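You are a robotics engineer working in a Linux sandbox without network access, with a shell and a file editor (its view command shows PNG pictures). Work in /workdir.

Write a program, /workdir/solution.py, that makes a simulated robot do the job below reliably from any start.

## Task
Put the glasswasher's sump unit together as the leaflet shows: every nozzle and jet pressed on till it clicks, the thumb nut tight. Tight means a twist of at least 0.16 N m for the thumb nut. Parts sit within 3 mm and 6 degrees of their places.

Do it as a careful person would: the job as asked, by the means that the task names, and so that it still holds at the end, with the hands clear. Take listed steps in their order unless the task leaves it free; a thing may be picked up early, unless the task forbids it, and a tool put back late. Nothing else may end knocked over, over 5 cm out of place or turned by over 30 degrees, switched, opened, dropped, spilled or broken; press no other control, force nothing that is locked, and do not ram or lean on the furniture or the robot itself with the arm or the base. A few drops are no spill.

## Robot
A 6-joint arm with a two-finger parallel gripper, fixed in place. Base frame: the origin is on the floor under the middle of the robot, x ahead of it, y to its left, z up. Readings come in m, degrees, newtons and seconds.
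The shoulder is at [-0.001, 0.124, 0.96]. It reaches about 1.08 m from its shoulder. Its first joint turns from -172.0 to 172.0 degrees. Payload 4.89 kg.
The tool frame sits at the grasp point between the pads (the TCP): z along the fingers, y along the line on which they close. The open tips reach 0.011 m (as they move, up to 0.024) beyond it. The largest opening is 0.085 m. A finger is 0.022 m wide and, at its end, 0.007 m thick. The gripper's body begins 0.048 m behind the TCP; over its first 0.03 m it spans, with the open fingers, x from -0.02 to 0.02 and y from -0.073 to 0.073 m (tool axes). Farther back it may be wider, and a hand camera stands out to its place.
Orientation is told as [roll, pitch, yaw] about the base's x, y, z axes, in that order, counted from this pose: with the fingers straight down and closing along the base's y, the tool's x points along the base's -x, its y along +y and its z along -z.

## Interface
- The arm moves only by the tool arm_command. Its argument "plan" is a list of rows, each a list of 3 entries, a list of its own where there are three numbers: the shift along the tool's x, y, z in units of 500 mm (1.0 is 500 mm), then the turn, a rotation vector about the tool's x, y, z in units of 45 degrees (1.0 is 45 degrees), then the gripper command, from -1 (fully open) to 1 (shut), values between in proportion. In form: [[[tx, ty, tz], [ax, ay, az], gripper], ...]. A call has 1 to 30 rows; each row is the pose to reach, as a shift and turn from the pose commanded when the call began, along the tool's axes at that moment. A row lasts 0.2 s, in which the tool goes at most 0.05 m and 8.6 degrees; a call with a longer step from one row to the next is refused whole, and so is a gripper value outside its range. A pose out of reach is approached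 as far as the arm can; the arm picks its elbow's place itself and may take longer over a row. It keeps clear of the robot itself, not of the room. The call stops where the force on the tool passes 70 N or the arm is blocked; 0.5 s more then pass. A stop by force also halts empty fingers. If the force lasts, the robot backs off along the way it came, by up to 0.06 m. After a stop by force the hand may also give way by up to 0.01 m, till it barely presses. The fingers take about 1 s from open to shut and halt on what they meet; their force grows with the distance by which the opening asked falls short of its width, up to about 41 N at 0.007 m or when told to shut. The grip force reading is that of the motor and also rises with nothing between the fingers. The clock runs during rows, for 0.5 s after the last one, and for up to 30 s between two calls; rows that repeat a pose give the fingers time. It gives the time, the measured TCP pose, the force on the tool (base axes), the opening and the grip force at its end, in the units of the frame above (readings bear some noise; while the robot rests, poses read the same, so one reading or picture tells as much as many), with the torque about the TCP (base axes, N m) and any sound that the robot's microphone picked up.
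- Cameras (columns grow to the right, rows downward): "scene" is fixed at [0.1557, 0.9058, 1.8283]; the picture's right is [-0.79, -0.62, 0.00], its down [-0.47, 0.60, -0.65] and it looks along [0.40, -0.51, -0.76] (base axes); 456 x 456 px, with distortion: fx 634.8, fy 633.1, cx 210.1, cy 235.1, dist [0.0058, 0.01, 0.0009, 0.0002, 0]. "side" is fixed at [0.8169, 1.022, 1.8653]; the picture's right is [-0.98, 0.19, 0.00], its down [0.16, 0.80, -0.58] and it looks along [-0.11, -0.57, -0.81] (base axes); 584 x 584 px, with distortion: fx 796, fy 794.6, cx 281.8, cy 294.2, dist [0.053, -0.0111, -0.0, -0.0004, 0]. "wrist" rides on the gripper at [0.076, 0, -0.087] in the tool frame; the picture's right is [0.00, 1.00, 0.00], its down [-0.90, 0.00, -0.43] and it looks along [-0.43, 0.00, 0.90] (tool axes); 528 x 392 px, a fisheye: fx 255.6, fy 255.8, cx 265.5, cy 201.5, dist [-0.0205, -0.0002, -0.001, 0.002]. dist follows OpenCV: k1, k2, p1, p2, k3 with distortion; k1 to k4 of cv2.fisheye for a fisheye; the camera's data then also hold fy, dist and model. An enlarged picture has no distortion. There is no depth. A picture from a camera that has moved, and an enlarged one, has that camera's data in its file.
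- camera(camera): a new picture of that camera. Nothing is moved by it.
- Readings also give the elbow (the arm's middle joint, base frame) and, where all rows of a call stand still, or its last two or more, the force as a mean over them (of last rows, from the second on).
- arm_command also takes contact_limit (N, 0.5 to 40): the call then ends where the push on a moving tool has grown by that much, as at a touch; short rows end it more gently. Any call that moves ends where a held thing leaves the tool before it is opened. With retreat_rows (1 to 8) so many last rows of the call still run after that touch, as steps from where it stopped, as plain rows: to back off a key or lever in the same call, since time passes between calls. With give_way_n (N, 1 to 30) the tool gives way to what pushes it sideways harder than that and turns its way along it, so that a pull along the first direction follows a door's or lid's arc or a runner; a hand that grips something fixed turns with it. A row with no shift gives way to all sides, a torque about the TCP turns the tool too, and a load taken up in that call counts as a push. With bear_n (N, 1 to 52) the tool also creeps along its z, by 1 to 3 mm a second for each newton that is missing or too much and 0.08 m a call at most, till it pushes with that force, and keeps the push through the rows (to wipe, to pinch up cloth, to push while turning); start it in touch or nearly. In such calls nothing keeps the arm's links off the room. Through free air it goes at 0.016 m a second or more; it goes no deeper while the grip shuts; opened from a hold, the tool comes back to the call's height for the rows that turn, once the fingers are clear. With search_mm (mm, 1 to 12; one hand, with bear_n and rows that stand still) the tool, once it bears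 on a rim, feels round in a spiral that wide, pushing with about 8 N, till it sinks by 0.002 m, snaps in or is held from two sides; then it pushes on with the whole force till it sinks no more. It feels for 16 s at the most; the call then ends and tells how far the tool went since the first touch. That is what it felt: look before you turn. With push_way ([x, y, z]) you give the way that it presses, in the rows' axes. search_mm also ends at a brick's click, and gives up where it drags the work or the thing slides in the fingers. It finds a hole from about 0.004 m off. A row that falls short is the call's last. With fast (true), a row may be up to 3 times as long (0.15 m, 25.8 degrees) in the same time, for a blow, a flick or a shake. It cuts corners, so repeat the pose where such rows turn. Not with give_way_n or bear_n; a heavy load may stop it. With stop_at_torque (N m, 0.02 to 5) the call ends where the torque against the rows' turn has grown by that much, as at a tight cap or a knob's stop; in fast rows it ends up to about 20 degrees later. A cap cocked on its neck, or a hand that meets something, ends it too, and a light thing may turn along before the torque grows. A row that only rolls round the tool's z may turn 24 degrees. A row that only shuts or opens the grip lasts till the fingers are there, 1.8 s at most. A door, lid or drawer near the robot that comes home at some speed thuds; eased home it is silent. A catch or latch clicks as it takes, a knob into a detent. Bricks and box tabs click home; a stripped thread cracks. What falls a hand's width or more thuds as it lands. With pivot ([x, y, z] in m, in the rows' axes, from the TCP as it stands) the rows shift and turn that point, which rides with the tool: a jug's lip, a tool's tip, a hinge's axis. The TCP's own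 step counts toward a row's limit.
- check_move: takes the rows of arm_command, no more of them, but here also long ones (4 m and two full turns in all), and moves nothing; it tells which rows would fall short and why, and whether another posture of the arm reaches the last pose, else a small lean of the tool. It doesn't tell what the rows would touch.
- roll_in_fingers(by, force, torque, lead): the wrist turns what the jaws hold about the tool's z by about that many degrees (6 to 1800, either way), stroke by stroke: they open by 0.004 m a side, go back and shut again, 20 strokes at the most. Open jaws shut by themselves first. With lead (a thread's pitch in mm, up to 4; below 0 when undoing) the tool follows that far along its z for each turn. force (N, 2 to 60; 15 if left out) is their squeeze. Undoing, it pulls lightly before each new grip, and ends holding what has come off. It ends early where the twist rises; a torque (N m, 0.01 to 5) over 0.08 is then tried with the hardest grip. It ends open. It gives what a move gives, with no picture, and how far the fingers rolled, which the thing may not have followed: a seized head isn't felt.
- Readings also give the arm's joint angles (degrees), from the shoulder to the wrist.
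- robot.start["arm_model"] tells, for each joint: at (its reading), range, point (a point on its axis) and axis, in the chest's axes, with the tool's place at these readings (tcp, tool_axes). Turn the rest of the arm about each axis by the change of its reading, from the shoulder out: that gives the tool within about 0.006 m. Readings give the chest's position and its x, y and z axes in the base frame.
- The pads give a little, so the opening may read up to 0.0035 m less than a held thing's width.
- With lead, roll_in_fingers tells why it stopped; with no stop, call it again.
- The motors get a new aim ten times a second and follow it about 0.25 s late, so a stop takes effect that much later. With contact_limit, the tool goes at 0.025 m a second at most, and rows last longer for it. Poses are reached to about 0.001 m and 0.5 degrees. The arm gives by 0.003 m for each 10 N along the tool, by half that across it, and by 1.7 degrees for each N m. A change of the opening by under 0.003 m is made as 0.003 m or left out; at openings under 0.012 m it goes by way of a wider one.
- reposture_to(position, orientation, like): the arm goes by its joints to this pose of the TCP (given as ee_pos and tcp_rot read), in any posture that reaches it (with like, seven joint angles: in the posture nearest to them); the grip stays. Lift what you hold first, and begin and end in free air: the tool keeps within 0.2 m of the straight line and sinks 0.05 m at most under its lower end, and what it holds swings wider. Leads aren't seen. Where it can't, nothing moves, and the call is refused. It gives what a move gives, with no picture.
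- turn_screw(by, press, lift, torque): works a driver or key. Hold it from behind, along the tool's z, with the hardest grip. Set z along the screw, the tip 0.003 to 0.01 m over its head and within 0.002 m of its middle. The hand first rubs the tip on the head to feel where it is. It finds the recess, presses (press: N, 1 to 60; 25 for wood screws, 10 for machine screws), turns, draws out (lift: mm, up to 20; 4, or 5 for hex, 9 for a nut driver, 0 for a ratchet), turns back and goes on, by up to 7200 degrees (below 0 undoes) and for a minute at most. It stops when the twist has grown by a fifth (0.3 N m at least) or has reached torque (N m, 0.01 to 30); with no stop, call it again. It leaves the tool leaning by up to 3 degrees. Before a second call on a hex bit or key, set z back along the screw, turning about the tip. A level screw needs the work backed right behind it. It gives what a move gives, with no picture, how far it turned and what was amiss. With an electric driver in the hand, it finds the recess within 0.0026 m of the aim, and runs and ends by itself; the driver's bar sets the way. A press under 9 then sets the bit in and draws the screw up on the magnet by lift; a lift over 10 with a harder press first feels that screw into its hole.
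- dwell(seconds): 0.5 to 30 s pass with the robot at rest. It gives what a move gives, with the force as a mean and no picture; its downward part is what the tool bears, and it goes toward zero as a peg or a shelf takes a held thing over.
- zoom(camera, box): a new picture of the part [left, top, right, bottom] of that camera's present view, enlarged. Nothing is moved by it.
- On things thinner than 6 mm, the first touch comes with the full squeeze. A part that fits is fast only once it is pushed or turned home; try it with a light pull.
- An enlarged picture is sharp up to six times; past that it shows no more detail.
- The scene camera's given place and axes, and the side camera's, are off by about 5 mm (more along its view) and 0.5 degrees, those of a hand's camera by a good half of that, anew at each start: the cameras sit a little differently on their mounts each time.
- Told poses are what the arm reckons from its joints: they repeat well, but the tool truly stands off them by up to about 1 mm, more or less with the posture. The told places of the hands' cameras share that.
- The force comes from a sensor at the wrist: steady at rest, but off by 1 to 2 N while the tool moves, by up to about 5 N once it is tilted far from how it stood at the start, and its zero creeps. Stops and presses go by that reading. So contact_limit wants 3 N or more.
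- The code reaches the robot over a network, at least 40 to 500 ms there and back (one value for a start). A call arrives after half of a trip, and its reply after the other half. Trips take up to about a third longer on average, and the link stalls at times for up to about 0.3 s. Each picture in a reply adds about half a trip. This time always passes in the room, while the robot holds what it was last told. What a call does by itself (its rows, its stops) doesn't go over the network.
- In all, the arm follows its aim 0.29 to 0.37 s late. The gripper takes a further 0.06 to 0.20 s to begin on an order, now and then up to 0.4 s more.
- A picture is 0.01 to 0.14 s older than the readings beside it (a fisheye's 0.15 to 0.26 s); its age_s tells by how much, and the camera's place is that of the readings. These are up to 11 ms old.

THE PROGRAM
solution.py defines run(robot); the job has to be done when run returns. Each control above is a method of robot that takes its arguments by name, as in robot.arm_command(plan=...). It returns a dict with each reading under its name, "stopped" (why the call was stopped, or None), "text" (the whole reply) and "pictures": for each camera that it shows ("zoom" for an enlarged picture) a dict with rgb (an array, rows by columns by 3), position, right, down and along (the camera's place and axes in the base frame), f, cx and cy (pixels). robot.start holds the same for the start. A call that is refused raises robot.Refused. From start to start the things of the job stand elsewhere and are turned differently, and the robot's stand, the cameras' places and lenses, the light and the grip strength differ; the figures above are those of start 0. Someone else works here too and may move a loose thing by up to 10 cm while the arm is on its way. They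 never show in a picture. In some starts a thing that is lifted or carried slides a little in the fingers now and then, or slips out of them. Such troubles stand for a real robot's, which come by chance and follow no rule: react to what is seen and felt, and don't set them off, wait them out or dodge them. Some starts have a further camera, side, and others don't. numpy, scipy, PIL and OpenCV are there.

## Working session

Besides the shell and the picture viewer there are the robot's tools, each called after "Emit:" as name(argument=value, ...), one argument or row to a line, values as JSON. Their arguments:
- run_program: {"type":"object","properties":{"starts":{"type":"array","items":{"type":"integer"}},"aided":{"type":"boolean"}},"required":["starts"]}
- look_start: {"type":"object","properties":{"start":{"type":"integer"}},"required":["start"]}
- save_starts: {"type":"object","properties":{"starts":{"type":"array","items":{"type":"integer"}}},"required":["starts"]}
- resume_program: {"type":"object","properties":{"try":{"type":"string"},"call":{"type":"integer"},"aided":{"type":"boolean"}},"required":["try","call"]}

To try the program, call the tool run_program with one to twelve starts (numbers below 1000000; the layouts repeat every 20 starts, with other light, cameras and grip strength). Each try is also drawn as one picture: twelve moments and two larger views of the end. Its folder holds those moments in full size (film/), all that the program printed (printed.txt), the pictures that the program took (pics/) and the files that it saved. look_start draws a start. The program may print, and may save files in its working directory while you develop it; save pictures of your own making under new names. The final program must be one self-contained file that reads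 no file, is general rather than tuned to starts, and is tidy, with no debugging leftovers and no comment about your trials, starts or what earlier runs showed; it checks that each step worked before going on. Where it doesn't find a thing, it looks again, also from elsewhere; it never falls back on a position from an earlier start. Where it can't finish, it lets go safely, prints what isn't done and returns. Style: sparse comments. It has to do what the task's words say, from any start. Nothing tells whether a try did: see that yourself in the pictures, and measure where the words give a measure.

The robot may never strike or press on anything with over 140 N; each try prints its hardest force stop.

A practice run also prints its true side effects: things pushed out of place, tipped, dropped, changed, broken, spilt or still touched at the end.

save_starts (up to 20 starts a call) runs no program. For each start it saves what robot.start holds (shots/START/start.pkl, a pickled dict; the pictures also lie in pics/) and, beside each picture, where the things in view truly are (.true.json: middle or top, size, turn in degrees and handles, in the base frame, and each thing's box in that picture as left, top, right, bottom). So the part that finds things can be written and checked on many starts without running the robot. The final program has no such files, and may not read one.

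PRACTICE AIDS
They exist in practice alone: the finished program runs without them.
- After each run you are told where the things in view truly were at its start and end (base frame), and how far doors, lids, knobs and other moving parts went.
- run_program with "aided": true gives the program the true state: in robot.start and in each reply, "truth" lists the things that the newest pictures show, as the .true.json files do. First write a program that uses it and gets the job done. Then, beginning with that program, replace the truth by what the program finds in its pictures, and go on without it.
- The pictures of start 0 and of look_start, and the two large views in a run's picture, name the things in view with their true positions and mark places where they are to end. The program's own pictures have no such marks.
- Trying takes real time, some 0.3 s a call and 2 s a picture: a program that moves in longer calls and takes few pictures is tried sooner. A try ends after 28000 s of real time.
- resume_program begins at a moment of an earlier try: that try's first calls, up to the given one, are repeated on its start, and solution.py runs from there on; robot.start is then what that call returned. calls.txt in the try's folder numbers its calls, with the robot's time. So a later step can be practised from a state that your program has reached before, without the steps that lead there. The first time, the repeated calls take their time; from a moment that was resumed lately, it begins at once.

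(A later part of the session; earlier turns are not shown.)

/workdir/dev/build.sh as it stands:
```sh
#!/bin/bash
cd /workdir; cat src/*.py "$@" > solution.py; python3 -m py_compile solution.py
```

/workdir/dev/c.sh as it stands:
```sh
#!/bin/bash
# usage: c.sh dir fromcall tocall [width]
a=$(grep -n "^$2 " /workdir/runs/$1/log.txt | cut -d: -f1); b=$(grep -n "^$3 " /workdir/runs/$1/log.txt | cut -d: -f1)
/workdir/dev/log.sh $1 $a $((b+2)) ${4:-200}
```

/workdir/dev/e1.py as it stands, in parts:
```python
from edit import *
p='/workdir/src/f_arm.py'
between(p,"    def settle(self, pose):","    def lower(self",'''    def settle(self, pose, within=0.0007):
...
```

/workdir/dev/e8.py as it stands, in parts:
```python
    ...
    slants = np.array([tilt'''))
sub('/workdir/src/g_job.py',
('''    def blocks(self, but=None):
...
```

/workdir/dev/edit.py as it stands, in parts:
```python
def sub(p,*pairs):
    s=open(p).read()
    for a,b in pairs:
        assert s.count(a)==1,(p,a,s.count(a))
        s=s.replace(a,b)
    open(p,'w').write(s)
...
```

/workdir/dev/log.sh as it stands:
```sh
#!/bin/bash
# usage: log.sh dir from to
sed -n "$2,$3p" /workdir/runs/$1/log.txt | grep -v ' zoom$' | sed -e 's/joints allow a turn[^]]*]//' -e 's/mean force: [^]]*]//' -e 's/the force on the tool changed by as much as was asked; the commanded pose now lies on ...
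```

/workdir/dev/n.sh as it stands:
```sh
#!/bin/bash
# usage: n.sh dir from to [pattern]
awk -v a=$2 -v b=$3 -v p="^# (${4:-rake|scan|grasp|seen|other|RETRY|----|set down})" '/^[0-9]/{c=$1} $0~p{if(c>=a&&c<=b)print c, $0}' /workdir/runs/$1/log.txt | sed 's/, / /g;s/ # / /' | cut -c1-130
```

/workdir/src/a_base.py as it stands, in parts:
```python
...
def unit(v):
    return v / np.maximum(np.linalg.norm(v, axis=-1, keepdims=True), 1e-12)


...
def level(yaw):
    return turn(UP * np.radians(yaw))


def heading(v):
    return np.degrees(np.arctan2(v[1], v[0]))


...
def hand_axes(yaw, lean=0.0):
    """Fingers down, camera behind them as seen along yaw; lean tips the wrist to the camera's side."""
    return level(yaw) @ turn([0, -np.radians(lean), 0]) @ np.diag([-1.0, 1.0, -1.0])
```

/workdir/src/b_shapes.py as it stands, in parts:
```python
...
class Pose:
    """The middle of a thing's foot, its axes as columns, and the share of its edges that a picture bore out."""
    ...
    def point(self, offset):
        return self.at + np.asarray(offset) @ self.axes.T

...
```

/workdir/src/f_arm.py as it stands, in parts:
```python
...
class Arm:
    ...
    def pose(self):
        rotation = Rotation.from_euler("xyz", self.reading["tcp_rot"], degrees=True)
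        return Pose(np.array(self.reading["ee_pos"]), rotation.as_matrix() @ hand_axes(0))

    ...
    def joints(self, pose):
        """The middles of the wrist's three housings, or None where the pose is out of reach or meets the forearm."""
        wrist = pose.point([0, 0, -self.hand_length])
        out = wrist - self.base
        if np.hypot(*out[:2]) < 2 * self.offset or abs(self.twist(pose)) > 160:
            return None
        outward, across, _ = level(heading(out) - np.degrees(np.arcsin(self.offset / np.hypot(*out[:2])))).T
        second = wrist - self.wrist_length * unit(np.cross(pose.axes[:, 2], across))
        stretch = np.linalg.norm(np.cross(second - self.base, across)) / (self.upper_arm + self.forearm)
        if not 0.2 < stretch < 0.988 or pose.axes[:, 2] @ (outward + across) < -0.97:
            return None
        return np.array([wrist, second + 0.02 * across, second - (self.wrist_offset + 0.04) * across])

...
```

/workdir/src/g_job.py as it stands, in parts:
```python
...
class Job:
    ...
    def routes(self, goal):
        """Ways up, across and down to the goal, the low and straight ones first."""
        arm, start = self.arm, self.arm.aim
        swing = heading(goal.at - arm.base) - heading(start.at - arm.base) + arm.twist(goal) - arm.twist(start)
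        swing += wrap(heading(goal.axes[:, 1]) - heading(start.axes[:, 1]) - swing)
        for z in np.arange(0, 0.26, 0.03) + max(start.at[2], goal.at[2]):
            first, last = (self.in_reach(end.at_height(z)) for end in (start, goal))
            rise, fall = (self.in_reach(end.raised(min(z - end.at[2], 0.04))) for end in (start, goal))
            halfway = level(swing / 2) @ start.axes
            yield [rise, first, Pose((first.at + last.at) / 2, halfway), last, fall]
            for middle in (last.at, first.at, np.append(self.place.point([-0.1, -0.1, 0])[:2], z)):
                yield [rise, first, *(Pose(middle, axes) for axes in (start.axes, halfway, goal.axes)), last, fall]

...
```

Emit:
resume_program(
  try="047_start66",
  call=299,
)

```text
start 66: the program ran to its end; ended at 682 s after 81 calls; force stops 0; side effects: none; picture: runs/053_start66/film.png
truly, at the start (base frame, m): sump plate middle [0.621, 0.151, 0.799], turned -90.0 degrees; fine filter middle [0.725, -0.094, 0.744], turned -90.0 degrees; scrap strainer middle [0.862, -0.217, 0.74], turned -150.0 degrees; overflow pipe middle [0.719, -0.232, 0.751], turned -90.0 degrees; bearing ring middle [0.712, 0.358, 0.736], turned -90.0 degrees; wash arm middle [0.627, 0.492, 0.739], turned 180.0 degrees; spacer bush middle [0.786, 0.293, 0.728], turned -17.0 degrees; rinse arm middle [0.627, 0.424, 0.737], turned 180.0 degrees; bearing ring middle [0.637, 0.358, 0.736], turned -90.0 degrees; wash nozzle middle [0.587, -0.081, 0.734], turned -90.0 degrees; wash nozzle middle [0.44, 0.103, 0.728], turned -95.0 degrees; wash nozzle middle [0.75, -0.314, 0.728], turned 11.0 degrees; wash nozzle middle [0.433, 0.054, 0.728], turned -163.0 degrees; rinse jet middle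 [0.49, -0.308, 0.728], turned -54.0 degrees; rinse jet middle [0.487, -0.212, 0.734], turned -15.0 degrees; rinse jet middle [0.488, -0.154, 0.734], turned -164.0 degrees
truly, at the end (base frame, m): sump plate middle [0.621, 0.151, 0.799], turned -90.0 degrees; fine filter middle [0.572, 0.236, 0.76], turned -40.0 degrees; scrap strainer middle [0.571, 0.236, 0.774], turned -63.0 degrees; overflow pipe middle [0.571, 0.066, 0.767], turned -70.0 degrees; bearing ring middle [0.622, 0.152, 0.862], turned -90.0 degrees; wash arm middle [0.621, 0.151, 0.813], turned 91.0 degrees; spacer bush middle [0.621, 0.151, 0.832], turned -27.0 degrees; rinse arm middle [0.621, 0.152, 0.851], turned 0.0 degrees; wash nozzle middle [0.624, 0.036, 0.826], turned -101.0 degrees; wash nozzle middle [0.623, 0.091, 0.826], turned 106.0 degrees; wash nozzle middle [0.619, 0.266, 0.826], turned 2.0 degrees; wash nozzle middle [0.62, 0.211, 0.826], turned -63.0 degrees; rinse jet middle [0.49, -0.308, 0.728], turned -54.0 degrees; rinse jet middle [0.487, -0.212, 0.734], turned -15.0 degrees; rinse jet middle [0.488, -0.154, 0.734], turned -164.0 degrees; rinse jet middle [0.62, -0.306, 0.728], turned -101.0 degrees
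Trying again: the rinse arm doesn't lie as it seemed
Trying again: the hand was held up on its way
Trying again: no free way
Trying again: no free way
Trying again: no free way
Trying again: no free way
Trying again: no free way
Trying again: no free way
```

```bash
cd /workdir && dev/n.sh 053_start66 0 200; dev/c.sh 053_start66 18 42 260
```

```text
3 ---- rinse arm
6 scan rinse arm 1.94 q=1.02 at=[688.2 334.6 746.4] d=[-0.3 -3.7 10.7] r=[13.5 174.4 25.2]
6 grasp 10 [-1.0 -3.0 14.0] 1.3
8 other q=0.90 at=[686.3 334.3 748.8] d=[-0.9 0.8 2.4] r=[-13.2 6.1 0.7]
8 seen q=0.90 at=[686.3 334.3 748.8] d=[-1.9 -0.3 2.4] r=[-13.2 6.1 0.5]
8 RETRY the rinse arm doesn't lie as it seemed
9 ---- rinse arm
9 grasp 10 [-2.0 -0.0 14.0] 2.5
11 other q=0.90 at=[683.7 334.8 752.8] d=[-3.2 0.7 4.0] r=[-9.3 -0.5 0.0]
11 seen q=0.97 at=[686.9 334.1 748.8] d=[0.6 -0.2 0.0] r=[-0.0 -0.0 0.1]
16 set down 82 95 11.4
22 RETRY the hand was held up on its way
23 RETRY no free way
24 ---- rinse arm
24 RETRY no free way
25 ---- rinse arm
25 RETRY no free way
26 ---- rinse arm
26 RETRY no free way
27 ---- rinse arm
27 RETRY no free way
28 ---- rinse arm
28 RETRY no free way
29 ---- rinse arm
32 scan rinse arm 1.77 q=0.86 at=[642.8 412.1 742.3] d=[3.5 -5.6 6.6] r=[-84.9 -37.8 30.1]
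32 grasp 0 [0.0 -10.0 22.0] 23.4
34 other q=0.93 at=[642.9 412.3 741.0] d=[0.1 0.3 -1.2] r=[0.3 1.5 0.1]
34 seen q=0.92 at=[642.8 412.0 742.3] d=[-0.1 -0.2 -0.0] r=[0.0 -0.0 -0.1]
38 set down 48 43 9.0
44 ---- rinse arm
47 scan rinse arm 1.79 q=0.89 at=[641.6 437.9 726.2] d=[-0.1 -0.5 -9.5] r=[-0.1 -0.3 16.4]
47 grasp 0 [-0.0 -0.0 28.0] 32.8
49 seen q=0.75 at=[641.2 437.7 726.0] d=[-0.4 -0.2 -0.3] r=[-0.0 0.0 -0.0]
64 ---- bearing ring
64 grasp 0 [0.0 0.0 20.0] 5.9
66 seen q=0.76 at=[712.4 357.8 733.8] d=[-0.8 -0.4 0.1] r=[0.0 -0.0 -0.0]
18 mv 2 t=550 [600.5 443.1 810.5] [79.8 -1.1 -129.2] F [2.2 -0.6 0.2] M [0.13 0.13 -0.12] w=30.8 | 
19 mv 15 lim=3 t=554 [600.9 442.7 790.7] [79.8 -1.1 -129.2] F [2.5 -0.4 -0.1] M [0.1 0.12 -0.17] w=30.8 | 
20 mv 1 t=555 [600.9 442.7 790.8] [79.8 -1.1 -129.2] F [2.4 -0.2 0.6] M [0.11 0.11 -0.18] w=34.8 |  
21 mv 1 t=556 [600.9 442.7 790.8] [79.8 -1.1 -129.2] F [2.3 -0.2 0.6] M [0.11 0.1 -0.17] w=42.8 |  
22 mv 6 t=558 [584.1 457.6 793.3] [79.6 -1.6 -129.3] F [2.7 -0.3 0.1] M [0.09 0.06 -0.2] w=42.8 | out of reach approached as far as the arm can: row 2 (row 2: joint 5 6 at its end (1 is at the shoulder); short by 0.008 m and 2.0 degrees) 
# RETRY the hand was held up on its way
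23 mv 4 t=559 [583.9 457.9 823.7] [79.6 -1.5 -129.3] F [2.0 -0.4 -0.2] M [0.03 0.01 -0.15] w=42.8 | 
# RETRY no free way
24 mv 4 t=561 [583.7 457.7 853.2] [79.6 -1.5 -129.3] F [2.3 -0.2 -0.6] M [0.0 -0.02 -0.19] w=84.8 | 
# ---- rinse arm
# RETRY no free way
25 mv 4 t=563 [583.9 457.1 883.3] [79.6 -1.5 -129.3] F [2.5 0.1 0.2] M [0.07 0.07 -0.26] w=84.8 | 
# ---- rinse arm
# RETRY no free way
26 mv 4 t=565 [583.9 457.0 913.5] [79.6 -1.5 -129.3] F [2.5 -0.2 0.0] M [0.06 0.05 -0.23] w=84.8 | 
# ---- rinse arm
# RETRY no free way
27 mv 4 t=567 [584.2 457.2 943.6] [79.6 -1.5 -129.3] F [2.1 0.1 -0.2] M [0.02 0.01 -0.22] w=84.8 | 
# ---- rinse arm
# RETRY no free way
28 mv 4 t=569 [583.7 456.7 973.3] [79.6 -1.6 -129.3] F [2.6 -0.3 0.1] M [0.06 0.06 -0.22] w=84.8 | 
# ---- rinse arm
# RETRY no free way
29 mv 4 t=571 [583.4 456.8 1003.5] [79.6 -1.5 -129.3] F [2.2 0.1 0.2] M [0.06 0.07 -0.22] w=84.8 | 
# ---- rinse arm
30 mv 25 t=577 [674.7 443.1 992.9] [0.4 -0.2 -0.8] F [-0.1 0.3 0.6] M [-0.04 -0.04 -0.02] w=84.8 | 
# arm fits 0.26 [0.28 0.18 0.5 0.14 0.55 0.14 0.86 0.07 0.82 0.22 0.3]
# scan rinse arm 1.77 q=0.86 at=[642.8 412.1 742.3] d=[3.5 -5.6 6.6] r=[-84.9 -37.8 30.1]
# grasp 0 [0.0 -10.0 22.0] 23.4
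33 mv 14 t=589 [635.2 419.0 812.4] [0.2 -0.4 43.4] F [0.7 0.2 0.9] M [-0.02 0.07 -0.01] w=43.5 | 
# arm fits 0.0 [0.0 0.02 0.04 0.07 0.92 0.15 0.93 0.17 0.37 0.0 0.1]
# other q=0.93 at=[642.9 412.3 741.0] d=[0.1 0.3 -1.2] r=[0.3 1.5 0.1]
# seen q=0.92 at=[642.8 412.0 742.3] d=[-0.1 -0.2 -0.0] r=[0.0 -0.0 -0.1]
35 mv 4 t=596 [635.6 419.3 788.1] [0.2 -0.4 43.4] F [0.1 0.3 0.8] M [-0.05 0.0 -0.02] w=43.5 | 
# settle 0 0.3
36 mv 8 lim=4 t=599 [635.5 419.3 764.6] [-0.3 -0.1 43.4] F [0.1 -0.2 1.0] M [0.04 0.0 -0.02] w=43.5 | 
37 mv 1 t=600 [635.6 419.3 764.7] [-0.3 -0.1 43.4] F [0.1 -0.1 0.8] M [-0.03 -0.02 -0.01] w=20.1 |  
38 mv 3 t=602 [635.4 419.5 805.0] [-0.1 0.1 43.4] F [0.2 0.0 -0.3] M [0.01 0.03 -0.03] w=20.1 | 
# set down 48 43 9.0
39 mv 13 t=606 [643.3 433.5 784.5] [48.0 2.7 17.9] F [-0.2 0.4 -0.2] M [-0.04 -0.1 -0.04] w=20.1 | 
40 mv 2 t=607 [643.5 433.7 771.7] [48.0 2.7 17.9] F [0.2 0.3 0.2] M [-0.06 -0.08 0.01] w=20.1 | 
41 mv 15 lim=3 t=610 [643.5 433.0 758.8] [48.1 2.7 17.9] F [0.1 0.3 0.8] M [0.04 -0.04 0.0] w=20.1 |  stopped in row 12: TOUCH
42 mv 1 t=612 [643.5 433.0 758.8] [48.0 2.7 17.9] F [0.2 0.2 0.1] M [0.0 -0.05 0.01] w=24.5 |  
43 mv 1 t=613 [643.5 433.0 758.8] [48.0 2.7 17.9] F [0.1 0.1 0.3] M [-0.02 -0.06 -0.02] w=32.5 |  
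44 mv 5 t=615 [651.2 412.4 819.5] [48.0 2.7 17.9] F [0.5 0.2 0.4] M [-0.03 -0.02 0.0] w=32.5 | 
```

```bash
cd /workdir/dev && python3 - <<'E'
from edit import sub
sub("/workdir/src/f_arm.py",
('''        if not 0.2 < stretch < 0.988 or pose.axes[:, 2] @ (outward + across) < -0.97:
''','''        if not 0.2 < stretch < 0.988 or abs(fingers @ across) > 0.87 or fingers @ (outward + across) < -0.97:
'''),
('''        wrist = pose.point([0, 0, -self.hand_length])
''','''        wrist, fingers = pose.point([0, 0, -self.hand_length]), pose.axes[:, 2]
'''),
('unit(np.cross(pose.axes[:, 2], across))','unit(np.cross(fingers, across))'),
('or None where the pose is out of reach or meets the forearm.','or None where the pose is out of reach or cramps the wrist.'))
E
cd /workdir && dev/build.sh dev/x_debug.py /tmp/res.py
```

```text
(no output)
```

Emit:
resume_program(
  try="047_start66",
  call=299,
)

```text
start 66: the program ran to its end; ended at 660 s after 59 calls; force stops 0; side effects: none; picture: runs/054_start66/film.png
truly, at the start (base frame, m): sump plate middle [0.621, 0.151, 0.799], turned -90.0 degrees; fine filter middle [0.725, -0.094, 0.744], turned -90.0 degrees; scrap strainer middle [0.862, -0.217, 0.74], turned -150.0 degrees; overflow pipe middle [0.719, -0.232, 0.751], turned -90.0 degrees; bearing ring middle [0.712, 0.358, 0.736], turned -90.0 degrees; wash arm middle [0.627, 0.492, 0.739], turned 180.0 degrees; spacer bush middle [0.786, 0.293, 0.728], turned -17.0 degrees; rinse arm middle [0.627, 0.424, 0.737], turned 180.0 degrees; bearing ring middle [0.637, 0.358, 0.736], turned -90.0 degrees; wash nozzle middle [0.587, -0.081, 0.734], turned -90.0 degrees; wash nozzle middle [0.44, 0.103, 0.728], turned -95.0 degrees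; wash nozzle middle [0.75, -0.314, 0.728], turned 11.0 degrees; wash nozzle middle [0.433, 0.054, 0.728], turned -163.0 degrees; rinse jet middle [0.49, -0.308, 0.728], turned -54.0 degrees; rinse jet middle [0.487, -0.212, 0.734], turned -15.0 degrees; rinse jet middle [0.488, -0.154, 0.734], turned -164.0 degrees
truly, at the end (base frame, m): sump plate middle [0.621, 0.151, 0.799], turned -90.0 degrees; fine filter middle [0.572, 0.236, 0.76], turned -40.0 degrees; scrap strainer middle [0.571, 0.236, 0.774], turned -63.0 degrees; overflow pipe middle [0.571, 0.066, 0.767], turned -70.0 degrees; bearing ring middle [0.712, 0.358, 0.736], turned -90.0 degrees; wash arm middle [0.622, 0.151, 0.813], turned 140.0 degrees; spacer bush middle [0.621, 0.151, 0.832], turned 22.0 degrees; rinse arm middle [0.632, 0.439, 0.737], turned -149.0 degrees; bearing ring middle [0.621, 0.151, 0.797], turned -86.0 degrees; wash nozzle middle [0.71, 0.077, 0.826], turned -52.0 degrees; wash nozzle middle [0.668, 0.112, 0.826], turned 155.0 degrees; wash nozzle middle [0.533, 0.224, 0.826], turned 51.0 degrees; wash nozzle middle [0.575, 0.189, 0.826], turned -14.0 degrees; rinse jet middle [0.49, -0.308, 0.728], turned -54.0 degrees; rinse jet middle [0.487, -0.212, 0.734], turned -15.0 degrees; rinse jet middle [0.488, -0.154, 0.734], turned -164.0 degrees
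Trying again: the rinse arm doesn't lie as it seemed
Trying again: no free way
Trying again: no free way
Trying again: no free way
Trying again: no free way
Trying again: no free way
Trying again: no free way
Trying again: no free way
Trying again: no free way
Trying again: no free way
Not done: rinse arm.
Not fitted: rinse arm, bearing ring, thumb nut, rinse jet, rinse jet, rinse jet, rinse jet
```

```bash
cd /workdir && dev/n.sh 054_start66 0 200 "RETRY|set down|grasp|scan"; dev/c.sh 054_start66 16 24 200
```

```text
6 scan rinse arm 1.92 q=1.00 at=[688.2 335.0 746.0] d=[-1.3 -3.2 10.3] r=[13.4 174.9 25.1]
6 grasp 10 [-1.0 -3.0 14.0] 0.9
16 grasp 25 [-3.0 -3.0 17.0] 4.2
18 RETRY the rinse arm doesn't lie as it seemed
19 grasp 18 [-3.0 -0.0 16.0] 3.0
26 set down 83 97 7.5
32 RETRY no free way
33 RETRY no free way
34 RETRY no free way
35 RETRY no free way
36 RETRY no free way
37 RETRY no free way
38 RETRY no free way
39 RETRY no free way
40 RETRY no free way
45 scan rinse arm 1.79 q=0.86 at=[533.7 438.2 741.2] d=[-5.0 -6.1 5.5] r=[73.5 66.7 70.9]
45 grasp 0 [0.0 10.0 22.0] 28.7
52 set down 48 43 11.8
# post q=0.71 at=[571.4 236.3 753.7] d=[0.3 0.3 0.0] r=[-0.0 -0.0 0.0]
# post q=0.74 at=[571.5 66.1 741.7] d=[-0.3 -0.0 0.0] r=[0.0 -0.0 0.0]
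# post q=0.68 at=[622.9 150.8 719.7] d=[1.5 -0.5 0.0] r=[-0.0 -0.0 0.0]
# plate q=0.00 at=[621.5 151.2 719.7] d=[-0.0 -0.1 0.0] r=[0.0 -0.0 -0.2]
# swing q=0.85 at=[621.7 150.4 800.7] d=[0.3 -0.9 -0.0] r=[0.0 -0.0 -0.0]
# grasp 25 [-3.0 -3.0 17.0] 4.2
17 mv 17 t=549 [679.7 339.4 806.3] [-0.1 -25.0 -9.3] F [0.5 -0.1 1.8] M [0.04 0.14 0.01] w=55.3 | 
# arm fits 0.23 [0.35 0.15 0.22 0.09 0.21 0.15 0.12 0.2 0.16 0.91 0.7]
# other q=0.91 at=[687.0 334.2 747.6] d=[0.8 -0.3 1.6] r=[-14.3 6.8 1.0]
# seen q=0.91 at=[687.0 334.2 747.6] d=[-1.2 -0.9 1.6] r=[-14.3 6.8 1.0]
# RETRY the rinse arm doesn't lie as it seemed
19 mv 4 t=556 [679.5 339.2 837.0] [-0.1 -25.0 -9.3] F [0.2 -0.8 1.3] M [0.11 0.08 0.01] w=55.3 | 
# ---- rinse arm
# grasp 18 [-3.0 -0.0 16.0] 3.0
20 mv 6 t=558 [680.2 335.5 804.3] [-0.1 -18.2 -8.2] F [0.5 -0.8 1.1] M [0.12 0.1 0.04] w=55.3 | 
# arm fits 0.0 [0.0 0.05 0.08 0.05 0.36 0.07 0.29 0.25 0.15 0.96 0.98]
# other q=0.98 at=[685.5 334.4 749.3] d=[-1.7 0.5 1.6] r=[-7.7 -1.9 0.4]
# seen q=1.00 at=[687.2 333.9 747.6] d=[0.2 -0.3 0.0] r=[-0.0 -0.0 -0.7]
22 mv 4 t=565 [680.2 335.7 780.5] [-0.1 -18.2 -8.2] F [0.2 -0.4 1.3] M [0.06 0.07 0.02] w=55.3 | 
23 mv 3 t=566 [680.1 335.0 780.3] [-0.1 -18.2 -8.2] F [0.1 -0.1 1.4] M [0.03 0.06 0.01] w=55.3 | 
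# settle 1 0.6
24 mv 7 lim=4 t=568 [679.4 334.6 761.7] [-0.1 -18.2 -8.2] F [0.3 -0.6 1.5] M [0.1 0.09 0.01] w=55.3 | 
25 mv 1 t=570 [679.3 334.6 761.8] [-0.1 -18.2 -8.2] F [0.2 -0.8 1.9] M [0.1 0.11 0.01] w=30.8 |  
26 mv 3 t=571 [679.9 335.1 801.5] [-0.1 -18.2 -8.2] F [1.0 0.1 0.7] M [0.0 0.17 -0.04] w=30.8 | 
```

```bash
cd /workdir/dev && python3 - <<'E'
from edit import sub
sub("/workdir/src/g_job.py",
('''        for z in np.arange(0, 0.26, 0.03) + max(start.at[2], goal.at[2]):
''','''        upright = [hand_axes(heading(start.axes[:, 1]) - 90 + swing * share) for share in (0, 0.5, 1)]
        for z in np.arange(0, 0.26, 0.03) + max(start.at[2], goal.at[2]):
'''),
('''            halfway = level(swing / 2) @ start.axes
            yield [rise, first, Pose((first.at + last.at) / 2, halfway), last, fall]
''','''            yield [rise, first, Pose((first.at + last.at) / 2, level(swing / 2) @ start.axes), last, fall]
'''),
('for axes in (start.axes, halfway, goal.axes))','for axes in (start.axes, *upright, goal.axes))'))
E
cd /workdir && ls /tmp/res.py && dev/build.sh dev/x_debug.py /tmp/res.py
```

```text
/tmp/res.py
```

Emit:
resume_program(
  try="047_start66",
  call=299,
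)

```text
start 66: the program ran to its end; ended at 853 s after 141 calls; force stops 0; side effects: none; picture: runs/055_start66/film.png
truly, at the start (base frame, m): sump plate middle [0.621, 0.151, 0.799], turned -90.0 degrees; fine filter middle [0.725, -0.094, 0.744], turned -90.0 degrees; scrap strainer middle [0.862, -0.217, 0.74], turned -150.0 degrees; overflow pipe middle [0.719, -0.232, 0.751], turned -90.0 degrees; bearing ring middle [0.712, 0.358, 0.736], turned -90.0 degrees; wash arm middle [0.627, 0.492, 0.739], turned 180.0 degrees; spacer bush middle [0.786, 0.293, 0.728], turned -17.0 degrees; rinse arm middle [0.627, 0.424, 0.737], turned 180.0 degrees; bearing ring middle [0.637, 0.358, 0.736], turned -90.0 degrees; wash nozzle middle [0.587, -0.081, 0.734], turned -90.0 degrees; wash nozzle middle [0.44, 0.103, 0.728], turned -95.0 degrees; wash nozzle middle [0.75, -0.314, 0.728], turned 11.0 degrees; wash nozzle middle [0.433, 0.054, 0.728], turned -163.0 degrees; rinse jet middle [0.49, -0.308, 0.728], turned -54.0 degrees; rinse jet middle [0.487, -0.212, 0.734], turned -15.0 degrees; rinse jet middle [0.488, -0.154, 0.734], turned -164.0 degrees
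truly, at the end (base frame, m): sump plate middle [0.621, 0.151, 0.799], turned -90.0 degrees; fine filter middle [0.572, 0.236, 0.76], turned -40.0 degrees; scrap strainer middle [0.571, 0.236, 0.774], turned -63.0 degrees; overflow pipe middle [0.571, 0.066, 0.767], turned -70.0 degrees; bearing ring middle [0.621, 0.152, 0.862], turned -91.0 degrees; wash arm middle [0.622, 0.151, 0.813], turned 140.0 degrees; spacer bush middle [0.622, 0.151, 0.832], turned 22.0 degrees; rinse arm middle [0.621, 0.152, 0.851], turned -180.0 degrees; wash nozzle middle [0.71, 0.078, 0.826], turned -52.0 degrees; wash nozzle middle [0.668, 0.113, 0.826], turned 155.0 degrees; wash nozzle middle [0.534, 0.225, 0.826], turned 51.0 degrees; wash nozzle middle [0.576, 0.19, 0.826], turned -14.0 degrees; rinse jet middle [0.49, -0.308, 0.728], turned -54.0 degrees; rinse jet middle [0.487, -0.212, 0.734], turned -15.0 degrees; rinse jet middle [0.488, -0.154, 0.734], turned -164.0 degrees; rinse jet middle [0.62, -0.306, 0.728], turned -101.0 degrees
Trying again: the rinse arm doesn't lie as it seemed
Trying again: the rinse arm doesn't lie as it seemed
Trying again: the rinse arm doesn't lie as it seemed
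Trying again: the hand was held up on its way
```

```bash
cd /workdir && dev/n.sh 055_start66 0 200 "RETRY|set down|grasp|scan"; grep -B4 "held up" runs/055_start66/log.txt | cut -c1-400
```

```text
6 scan rinse arm 1.94 q=1.02 at=[687.9 334.8 745.9] d=[-0.6 -3.5 10.2] r=[14.0 171.8 23.9]
6 grasp 10 [-1.0 -3.0 14.0] 0.6
16 grasp 25 [-2.0 -3.0 17.0] 4.0
18 RETRY the rinse arm doesn't lie as it seemed
19 grasp 18 [-3.0 -0.0 15.0] 3.7
27 set down 82 96 18.0
36 scan rinse arm 2.01 q=1.08 at=[546.0 475.3 753.4] d=[1.5 -1.7 17.7] r=[-142.4 -100.6 6.1]
36 grasp 0 [-0.0 -1.0 12.0] 25.8
42 set down 82 94 4.7
51 scan rinse arm 2.01 q=1.09 at=[612.3 477.7 753.8] d=[-0.0 -2.8 18.1] r=[-161.3 -63.6 2.2]
51 grasp 0 [0.0 -1.0 12.0] 25.1
53 RETRY the rinse arm doesn't lie as it seemed
54 grasp 0 [-0.0 -1.0 12.0] 23.8
60 set down 82 94 6.5
69 scan rinse arm 2.01 q=1.08 at=[611.6 480.0 753.6] d=[2.5 -1.1 17.9] r=[-161.8 -64.5 4.6]
69 grasp 0 [-0.0 -1.0 12.0] 23.4
71 RETRY the rinse arm doesn't lie as it seemed
72 grasp 0 [-0.0 -1.0 12.0] 25.4
78 set down 82 91 6.5
84 RETRY the hand was held up on its way
90 scan rinse arm 1.80 q=0.88 at=[512.1 445.1 741.5] d=[-5.4 -3.4 5.8] r=[78.2 57.6 61.9]
90 grasp 0 [0.0 10.0 22.0] 10.8
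96 set down 48 43 11.6
105 scan rinse arm 1.83 q=0.91 at=[632.2 440.3 726.0] d=[-0.0 -0.5 -9.7] r=[-0.1 -0.0 29.9]
105 grasp 0 [-0.0 -0.0 28.0] 36.0
122 grasp 0 [0.0 0.0 20.0] 5.9
81 mv plan=15 contact_limit=3 t=730 [578.6, 424.0, 789.7] [82.0, 0.1, 74.8] F [1.7, 2.7, -3.5] M [0.14, 0.33, 0.38] w=30.8 | joints allow a turn about the tool's z of: [260.0, -90.0]
82 mv plan=1 t=731 [578.6, 424.0, 789.8] [82.0, 0.1, 74.8] F [1.7, 2.6, -2.7] M [0.15, 0.31, 0.35] w=34.8 | mean force: [1.63, 2.66, -3.04] joints allow a turn about the tool's z of: [260.0, -90.0]
83 mv plan=1 t=732 [578.6, 424.1, 789.8] [82.0, 0.1, 74.8] F [1.7, 2.9, -2.8] M [0.14, 0.33, 0.4] w=42.8 | mean force: [1.62, 2.66, -2.79] joints allow a turn about the tool's z of: [260.0, -90.0]
84 mv plan=6 t=733 [592.8, 418.8, 791.4] [81.9, 0.1, 74.8] F [1.4, 2.8, -3.2] M [0.14, 0.38, 0.37] w=42.8 | out of reach, approached as far as the arm can: row 2 (row 2: joint 3 at its end (1 is at the shoulder); short by 0.015 m and 0.0 degrees) joints allow a turn about the tool's z of: [260.0, -90.0]
# RETRY the hand was held up on its way
```

```bash
cd /workdir && cp -r src dev/src_v6 && dev/build.sh dev/x_debug.py && echo built
```

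```text
built
```

Emit:
run_program(
  starts=[94,95,96,97,98,99,100,101],
)

```text
start 94: the program ran to its end; ended at 1177 s after 573 calls; force stops 0; side effects: none; picture: runs/056_start94/film.png
truly, at the start (base frame, m): sump plate middle [0.748, 0.194, 0.799], turned -93.0 degrees; fine filter middle [0.875, -0.044, 0.744], turned -90.0 degrees; scrap strainer middle [0.974, -0.258, 0.74], turned 1.0 degrees; overflow pipe middle [0.684, -0.268, 0.745], turned -95.0 degrees; bearing ring middle [0.868, 0.409, 0.736], turned -91.0 degrees; wash arm middle [0.786, 0.545, 0.739], turned 179.0 degrees; spacer bush middle [0.91, 0.292, 0.728], turned -48.0 degrees; rinse arm middle [0.785, 0.477, 0.737], turned 179.0 degrees; bearing ring middle [0.793, 0.41, 0.736], turned -91.0 degrees; wash nozzle middle [0.65, -0.084, 0.734], turned 92.0 degrees; wash nozzle middle [0.593, -0.043, 0.728], turned -65.0 degrees; wash nozzle middle [0.58, -0.088, 0.728], turned 89.0 degrees; wash nozzle middle [0.648, -0.147, 0.734], turned 100.0 degrees; rinse jet middle [0.608, 0.305, 0.728], turned 151.0 degrees; rinse jet middle [0.944, 0.169, 0.728], turned -145.0 degrees; rinse jet middle [0.59, -0.127, 0.728], turned 20.0 degrees
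truly, at the end (base frame, m): sump plate middle [0.748, 0.194, 0.799], turned -93.0 degrees; fine filter middle [0.703, 0.281, 0.76], turned -53.0 degrees; scrap strainer middle [0.703, 0.281, 0.774], turned 39.0 degrees; overflow pipe middle [0.693, 0.111, 0.767], turned -49.0 degrees; bearing ring middle [0.748, 0.194, 0.862], turned -92.0 degrees; wash arm middle [0.748, 0.193, 0.813], turned 87.0 degrees; spacer bush middle [0.748, 0.193, 0.832], turned -51.0 degrees; rinse arm middle [0.748, 0.193, 0.851], turned 177.0 degrees; bearing ring middle [0.748, 0.193, 0.797], turned -95.0 degrees; wash nozzle middle [0.752, 0.253, 0.826], turned 178.0 degrees; wash nozzle middle [0.744, 0.133, 0.826], turned -138.0 degrees; wash nozzle middle [0.741, 0.078, 0.826], turned 46.0 degrees; wash nozzle middle [0.755, 0.308, 0.826], turned -173.0 degrees; rinse jet middle [0.693, 0.196, 0.862], turned 139.0 degrees; rinse jet middle [0.803, 0.191, 0.862], turned -177.0 degrees; rinse jet middle [0.64, 0.198, 0.862], turned 18.0 degrees
Trying again: the thumb nut has slid in the fingers
Trying again: the thumb nut has slid in the fingers
Trying again: the rinse jet isn't where it was
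Trying again: the rinse jet slipped out of the fingers

start 95: the program ran to its end; ended at 1023 s after 536 calls; force stops 0; side effects: none; picture: runs/056_start95/film.png
truly, at the start (base frame, m): sump plate middle [0.496, -0.377, 0.799], turned -135.0 degrees; fine filter middle [0.411, -0.614, 0.744], turned -135.0 degrees; scrap strainer middle [0.111, -0.653, 0.74], turned -157.0 degrees; overflow pipe middle [0.309, -0.708, 0.751], turned -135.0 degrees; bearing ring middle [0.699, -0.278, 0.736], turned -137.0 degrees; wash arm middle [0.74, -0.125, 0.739], turned 133.0 degrees; spacer bush middle [0.368, -0.273, 0.728], turned -49.0 degrees; rinse arm middle [0.69, -0.171, 0.737], turned 133.0 degrees; bearing ring middle [0.648, -0.223, 0.736], turned -137.0 degrees; wash nozzle middle [0.094, -0.537, 0.728], turned 161.0 degrees; wash nozzle middle [0.56, -0.548, 0.728], turned 108.0 degrees; wash nozzle middle [0.214, -0.497, 0.734], turned 44.0 degrees; wash nozzle middle [0.252, -0.812, 0.728], turned -98.0 degrees; rinse jet middle [0.295, -0.373, 0.728], turned 79.0 degrees; rinse jet middle [0.2, -0.766, 0.728], turned 115.0 degrees; rinse jet middle [0.172, -0.488, 0.728], turned -158.0 degrees
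truly, at the end (base frame, m): sump plate middle [0.496, -0.377, 0.799], turned -135.0 degrees; fine filter middle [0.521, -0.282, 0.76], turned -130.0 degrees; scrap strainer middle [0.521, -0.282, 0.774], turned -102.0 degrees; overflow pipe middle [0.4, -0.402, 0.767], turned -130.0 degrees; bearing ring middle [0.495, -0.377, 0.862], turned -153.0 degrees; wash arm middle [0.495, -0.377, 0.813], turned 46.0 degrees; spacer bush middle [0.495, -0.376, 0.832], turned -24.0 degrees; rinse arm middle [0.496, -0.377, 0.851], turned 135.0 degrees; bearing ring middle [0.495, -0.377, 0.797], turned -154.0 degrees; wash nozzle middle [0.415, -0.459, 0.826], turned 166.0 degrees; wash nozzle middle [0.453, -0.419, 0.826], turned 22.0 degrees; wash nozzle middle [0.537, -0.334, 0.826], turned 139.0 degrees; wash nozzle middle [0.576, -0.295, 0.826], turned -117.0 degrees; rinse jet middle [0.535, -0.416, 0.862], turned 104.0 degrees; rinse jet middle [0.572, -0.453, 0.862], turned 175.0 degrees; rinse jet middle [0.419, -0.301, 0.862], turned -88.0 degrees
Trying again: the wash nozzle missed its peg

start 96: the program ran to its end; ended at 1125 s after 537 calls; force stops 0; side effects: none; picture: runs/056_start96/film.png
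truly, at the start (base frame, m): sump plate middle [0.617, 0.234, 0.799], turned -90.0 degrees; fine filter middle [0.725, 0.006, 0.744], turned -90.0 degrees; scrap strainer middle [0.736, -0.223, 0.74], turned -13.0 degrees; overflow pipe middle [0.494, -0.229, 0.745], turned 117.0 degrees; bearing ring middle [0.733, 0.442, 0.736], turned -89.0 degrees; wash arm middle [0.646, 0.575, 0.739], turned -179.0 degrees; spacer bush middle [0.514, 0.425, 0.734], turned -103.0 degrees; rinse arm middle [0.647, 0.507, 0.737], turned -179.0 degrees; bearing ring middle [0.658, 0.441, 0.736], turned -89.0 degrees; wash nozzle middle [0.665, -0.212, 0.728], turned -17.0 degrees; wash nozzle middle [0.598, -0.231, 0.728], turned 175.0 degrees; wash nozzle middle [0.477, 0.173, 0.728], turned 179.0 degrees; wash nozzle middle [0.446, -0.161, 0.728], turned -180.0 degrees; rinse jet middle [0.452, 0.219, 0.728], turned -134.0 degrees; rinse jet middle [0.457, 0.366, 0.728], turned 58.0 degrees; rinse jet middle [0.488, -0.117, 0.734], turned -22.0 degrees
truly, at the end (base frame, m): sump plate middle [0.617, 0.234, 0.799], turned -90.0 degrees; fine filter middle [0.568, 0.319, 0.76], turned -50.0 degrees; scrap strainer middle [0.567, 0.319, 0.774], turned 37.0 degrees; overflow pipe middle [0.567, 0.149, 0.767], turned 167.0 degrees; bearing ring middle [0.617, 0.234, 0.862], turned -90.0 degrees; wash arm middle [0.617, 0.234, 0.813], turned 90.0 degrees; spacer bush middle [0.617, 0.234, 0.832], turned -123.0 degrees; rinse arm middle [0.617, 0.234, 0.851], turned -180.0 degrees; bearing ring middle [0.617, 0.234, 0.797], turned -97.0 degrees; wash nozzle middle [0.617, 0.294, 0.826], turned 112.0 degrees; wash nozzle middle [0.617, 0.119, 0.826], turned 128.0 degrees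; wash nozzle middle [0.617, 0.174, 0.826], turned 100.0 degrees; wash nozzle middle [0.617, 0.349, 0.826], turned -56.0 degrees; rinse jet middle [0.672, 0.234, 0.862], turned -132.0 degrees; rinse jet middle [0.562, 0.234, 0.862], turned 48.0 degrees; rinse jet middle [0.725, 0.234, 0.862], turned -2.0 degrees
Trying again: the wash nozzle isn't where it was
Trying again: the wash nozzle doesn't lie as it seemed

start 97: the program ran to its end; ended at 961 s after 451 calls; force stops 0; side effects: none; picture: runs/056_start97/film.png
truly, at the start (base frame, m): sump plate middle [0.667, 0.034, 0.799], turned -90.0 degrees; fine filter middle [0.775, -0.194, 0.744], turned -90.0 degrees; scrap strainer middle [0.659, -0.424, 0.74], turned -34.0 degrees; overflow pipe middle [0.769, -0.332, 0.751], turned -90.0 degrees; bearing ring middle [0.754, 0.254, 0.736], turned -86.0 degrees; wash arm middle [0.66, 0.382, 0.739], turned -176.0 degrees; spacer bush middle [0.745, 0.46, 0.728], turned -153.0 degrees; rinse arm middle [0.665, 0.314, 0.737], turned -176.0 degrees; bearing ring middle [0.679, 0.249, 0.736], turned -86.0 degrees; wash nozzle middle [0.484, 0.03, 0.728], turned 159.0 degrees; wash nozzle middle [0.532, -0.002, 0.728], turned 20.0 degrees; wash nozzle middle [0.49, -0.041, 0.728], turned 59.0 degrees; wash nozzle middle [0.504, -0.194, 0.728], turned -47.0 degrees; rinse jet middle [0.865, 0.039, 0.728], turned 100.0 degrees; rinse jet middle [0.503, -0.085, 0.728], turned -62.0 degrees; rinse jet middle [0.491, -0.296, 0.728], turned 19.0 degrees
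truly, at the end (base frame, m): sump plate middle [0.667, 0.034, 0.799], turned -90.0 degrees; fine filter middle [0.618, 0.119, 0.76], turned -80.0 degrees; scrap strainer middle [0.618, 0.119, 0.774], turned 19.0 degrees; overflow pipe middle [0.618, -0.051, 0.767], turned -79.0 degrees; bearing ring middle [0.667, 0.034, 0.862], turned -107.0 degrees; wash arm middle [0.666, 0.034, 0.813], turned 90.0 degrees; spacer bush middle [0.666, 0.034, 0.832], turned 167.0 degrees; rinse arm middle [0.666, 0.034, 0.851], turned -180.0 degrees; bearing ring middle [0.667, 0.034, 0.797], turned -108.0 degrees; wash nozzle middle [0.666, 0.094, 0.826], turned -71.0 degrees; wash nozzle middle [0.667, -0.026, 0.826], turned -70.0 degrees; wash nozzle middle [0.667, -0.081, 0.826], turned 29.0 degrees; wash nozzle middle [0.666, 0.149, 0.826], turned 43.0 degrees; rinse jet middle [0.611, 0.034, 0.862], turned 131.0 degrees; rinse jet middle [0.721, 0.034, 0.862], turned -41.0 degrees; rinse jet middle [0.558, 0.034, 0.862], turned 20.0 degrees

start 98: the program ran to its end; ended at 1149 s after 540 calls; force stops 0; side effects: none; picture: runs/056_start98/film.png
truly, at the start (base frame, m): sump plate middle [0.617, 0.084, 0.799], turned -90.0 degrees; fine filter middle [0.725, -0.144, 0.744], turned -90.0 degrees; scrap strainer middle [0.845, -0.301, 0.74], turned 78.0 degrees; overflow pipe middle [0.761, -0.008, 0.745], turned -98.0 degrees; bearing ring middle [0.729, 0.304, 0.736], turned -92.0 degrees; wash arm middle [0.648, 0.44, 0.739], turned 178.0 degrees; spacer bush middle [0.765, 0.144, 0.728], turned -135.0 degrees; rinse arm middle [0.646, 0.372, 0.737], turned 178.0 degrees; bearing ring middle [0.654, 0.306, 0.736], turned -92.0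 degrees; wash nozzle middle [0.462, -0.133, 0.728], turned 17.0 degrees; wash nozzle middle [0.585, -0.366, 0.728], turned 112.0 degrees; wash nozzle middle [0.437, -0.326, 0.728], turned -46.0 degrees; wash nozzle middle [0.528, -0.376, 0.728], turned -15.0 degrees; rinse jet middle [0.69, -0.403, 0.728], turned -104.0 degrees; rinse jet middle [0.456, -0.05, 0.728], turned -85.0 degrees; rinse jet middle [0.47, -0.01, 0.728], turned 128.0 degrees
truly, at the end (base frame, m): sump plate middle [0.617, 0.084, 0.799], turned -90.0 degrees; fine filter middle [0.567, 0.168, 0.76], turned -77.0 degrees; scrap strainer middle [0.567, 0.169, 0.774], turned 118.0 degrees; overflow pipe middle [0.567, -0.001, 0.767], turned -111.0 degrees; bearing ring middle [0.617, 0.084, 0.862], turned -101.0 degrees; wash arm middle [0.617, 0.084, 0.813], turned 90.0 degrees; spacer bush middle [0.616, 0.084, 0.832], turned -144.0 degrees; rinse arm middle [0.617, 0.084, 0.851], turned -180.0 degrees; bearing ring middle [0.616, 0.084, 0.797], turned -113.0 degrees; wash nozzle middle [0.617, 0.024, 0.826], turned -72.0 degrees; wash nozzle middle [0.617, -0.031, 0.826], turned 103.0 degrees; wash nozzle middle [0.616, 0.144, 0.826], turned 33.0 degrees; wash nozzle middle [0.616, 0.199, 0.826], turned 130.0 degrees; rinse jet middle [0.725, 0.085, 0.862], turned -23.0 degrees; rinse jet middle [0.672, 0.084, 0.862], turned -64.0 degrees; rinse jet middle [0.562, 0.084, 0.862], turned 153.0 degrees
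Trying again: the overflow pipe isn't where it was

start 99: the program ran to its end; ended at 839 s after 494 calls; force stops 0; side effects: none; picture: runs/056_start99/film.png
truly, at the start (base frame, m): sump plate middle [0.603, -0.256, 0.799], turned -136.0 degrees; fine filter middle [0.517, -0.508, 0.744], turned -135.0 degrees; scrap strainer middle [0.465, -0.561, 0.746], turned -135.0 degrees; overflow pipe middle [0.288, -0.595, 0.745], turned -114.0 degrees; bearing ring middle [0.827, -0.18, 0.736], turned -135.0 degrees; wash arm middle [0.862, -0.025, 0.739], turned 135.0 degrees; spacer bush middle [0.473, -0.151, 0.728], turned 103.0 degrees; rinse arm middle [0.814, -0.073, 0.737], turned 135.0 degrees; bearing ring middle [0.774, -0.127, 0.736], turned -135.0 degrees; wash nozzle middle [0.52, -0.707, 0.728], turned 88.0 degrees; wash nozzle middle [0.162, -0.452, 0.728], turned 126.0 degrees; wash nozzle middle [0.391, -0.23, 0.728], turned 43.0 degrees; wash nozzle middle [0.245, -0.455, 0.734], turned 145.0 degrees; rinse jet middle [0.675, -0.393, 0.728], turned -30.0 degrees; rinse jet middle [0.726, -0.411, 0.728], turned -27.0 degrees; rinse jet middle [0.278, -0.428, 0.734], turned 133.0 degrees
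truly, at the end (base frame, m): sump plate middle [0.603, -0.256, 0.799], turned -136.0 degrees; fine filter middle [0.629, -0.161, 0.76], turned -111.0 degrees; scrap strainer middle [0.63, -0.161, 0.774], turned -101.0 degrees; overflow pipe middle [0.507, -0.28, 0.767], turned -71.0 degrees; bearing ring middle [0.827, -0.18, 0.736], turned -135.0 degrees; wash arm middle [0.603, -0.256, 0.813], turned 94.0 degrees; spacer bush middle [0.473, -0.151, 0.728], turned 103.0 degrees; rinse arm middle [0.814, -0.073, 0.737], turned 135.0 degrees; bearing ring middle [0.604, -0.256, 0.797], turned -139.0 degrees; wash nozzle middle [0.611, -0.371, 0.828], turned 75.0 degrees; wash nozzle middle [0.36, -0.43, 0.734], turned 27.0 degrees; wash nozzle middle [0.607, -0.315, 0.826], turned 8.0 degrees; wash nozzle middle [0.599, -0.196, 0.826], turned -42.0 degrees; rinse jet middle [0.675, -0.393, 0.728], turned -30.0 degrees; rinse jet middle [0.726, -0.411, 0.728], turned -27.0 degrees; rinse jet middle [0.278, -0.428, 0.734], turned 133.0 degrees
Trying again: the wash nozzle isn't where it was
Trying again: the wash nozzle isn't where it was
Trying again: the seat of the wash nozzle isn't where it was
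Trying again: the seat of the wash nozzle isn't where it was
Trying again: the seat of the wash nozzle isn't where it was
Trying again: the seat of the wash nozzle isn't where it was
Trying again: the seat of the wash nozzle isn't where it was
Trying again: the seat of the wash nozzle isn't where it was
Trying again: the seat of the wash nozzle isn't where it was
Trying again: the seat of the wash nozzle isn't where it was
Trying again: the seat of the wash nozzle isn't where it was
Trying again: the seat of the wash nozzle isn't where it was
Not done: the wash nozzle couldn't be fitted.
Not fitted: wash nozzle, wash nozzle, spacer bush, rinse arm, bearing ring, thumb nut, rinse jet, rinse jet, rinse jet, rinse jet

start 100: the program ran to its end; ended at 1068 s after 517 calls; force stops 0; side effects: none; picture: runs/056_start100/film.png
truly, at the start (base frame, m): sump plate middle [0.666, 0.241, 0.799], turned -90.0 degrees; fine filter middle [0.775, 0.006, 0.744], turned -90.0 degrees; scrap strainer middle [0.824, 0.201, 0.74], turned -10.0 degrees; overflow pipe middle [0.533, -0.24, 0.745], turned -111.0 degrees; bearing ring middle [0.766, 0.461, 0.736], turned -89.0 degrees; wash arm middle [0.679, 0.593, 0.739], turned -179.0 degrees; spacer bush middle [0.507, 0.227, 0.728], turned 177.0 degrees; rinse arm middle [0.68, 0.525, 0.737], turned -179.0 degrees; bearing ring middle [0.691, 0.459, 0.736], turned -89.0 degrees; wash nozzle middle [0.792, -0.225, 0.728], turned -5.0 degrees; wash nozzle middle [0.489, -0.072, 0.728], turned 21.0 degrees; wash nozzle middle [0.497, 0.13, 0.728], turned 137.0 degrees; wash nozzle middle [0.927, -0.076, 0.728], turned 100.0 degrees; rinse jet middle [0.502, -0.004, 0.728], turned 46.0 degrees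; rinse jet middle [0.548, -0.029, 0.734], turned 91.0 degrees; rinse jet middle [0.648, -0.225, 0.728], turned 67.0 degrees
truly, at the end (base frame, m): sump plate middle [0.666, 0.241, 0.799], turned -90.0 degrees; fine filter middle [0.616, 0.326, 0.76], turned -69.0 degrees; scrap strainer middle [0.616, 0.326, 0.774], turned 9.0 degrees; overflow pipe middle [0.616, 0.155, 0.767], turned -62.0 degrees; bearing ring middle [0.666, 0.241, 0.862], turned -90.0 degrees; wash arm middle [0.665, 0.241, 0.813], turned 90.0 degrees; spacer bush middle [0.666, 0.24, 0.832], turned 178.0 degrees; rinse arm middle [0.666, 0.241, 0.851], turned 180.0 degrees; bearing ring middle [0.666, 0.24, 0.797], turned -79.0 degrees; wash nozzle middle [0.665, 0.356, 0.826], turned 115.0 degrees; wash nozzle middle [0.665, 0.301, 0.826], turned 112.0 degrees; wash nozzle middle [0.666, 0.181, 0.826], turned 107.0 degrees; wash nozzle middle [0.666, 0.126, 0.826], turned 79.0 degrees; rinse jet middle [0.558, 0.241, 0.862], turned 46.0 degrees; rinse jet middle [0.721, 0.241, 0.862], turned 90.0 degrees; rinse jet middle [0.774, 0.24, 0.862], turned 96.0 degrees
Trying again: the fine filter isn't where it was
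Trying again: the spacer bush slipped out of the fingers
Trying again: the spacer bush slipped out of the fingers
Trying again: the spacer bush doesn't lie as it seemed

start 101: the program ran to its end; ended at 1167 s after 549 calls; force stops 0; side effects: none; picture: runs/056_start101/film.png
truly, at the start (base frame, m): sump plate middle [0.704, 0.136, 0.799], turned -88.0 degrees; fine filter middle [0.825, -0.094, 0.744], turned -90.0 degrees; scrap strainer middle [0.825, -0.168, 0.746], turned -90.0 degrees; overflow pipe middle [0.819, -0.232, 0.751], turned -90.0 degrees; bearing ring middle [0.821, 0.35, 0.736], turned -89.0 degrees; wash arm middle [0.733, 0.482, 0.739], turned -179.0 degrees; spacer bush middle [0.552, 0.225, 0.728], turned -87.0 degrees; rinse arm middle [0.734, 0.415, 0.737], turned -179.0 degrees; bearing ring middle [0.746, 0.349, 0.736], turned -89.0 degrees; wash nozzle middle [0.547, -0.154, 0.728], turned 168.0 degrees; wash nozzle middle [0.552, 0.024, 0.728], turned -147.0 degrees; wash nozzle middle [0.547, -0.328, 0.728], turned -59.0 degrees; wash nozzle middle [0.918, -0.295, 0.728], turned -159.0 degrees; rinse jet middle [0.604, -0.331, 0.728], turned 2.0 degrees; rinse jet middle [0.815, -0.358, 0.728], turned 174.0 degrees; rinse jet middle [0.533, -0.015, 0.728], turned -177.0 degrees
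truly, at the end (base frame, m): sump plate middle [0.704, 0.136, 0.799], turned -88.0 degrees; fine filter middle [0.652, 0.22, 0.76], turned -59.0 degrees; scrap strainer middle [0.653, 0.22, 0.774], turned -68.0 degrees; overflow pipe middle [0.657, 0.05, 0.767], turned -68.0 degrees; bearing ring middle [0.705, 0.137, 0.862], turned -97.0 degrees; wash arm middle [0.704, 0.137, 0.813], turned 92.0 degrees; spacer bush middle [0.704, 0.137, 0.832], turned -94.0 degrees; rinse arm middle [0.705, 0.137, 0.851], turned -178.0 degrees; bearing ring middle [0.704, 0.136, 0.797], turned -98.0 degrees; wash nozzle middle [0.701, 0.197, 0.826], turned -99.0 degrees; wash nozzle middle [0.706, 0.077, 0.826], turned 85.0 degrees; wash nozzle middle [0.699, 0.252, 0.826], turned 83.0 degrees; wash nozzle middle [0.708, 0.022, 0.826], turned -169.0 degrees; rinse jet middle [0.597, 0.133, 0.862], turned 48.0 degrees; rinse jet middle [0.813, 0.14, 0.862], turned -129.0 degrees; rinse jet middle [0.65, 0.135, 0.862], turned -156.0 degrees
Trying again: the fine filter isn't where it was
```

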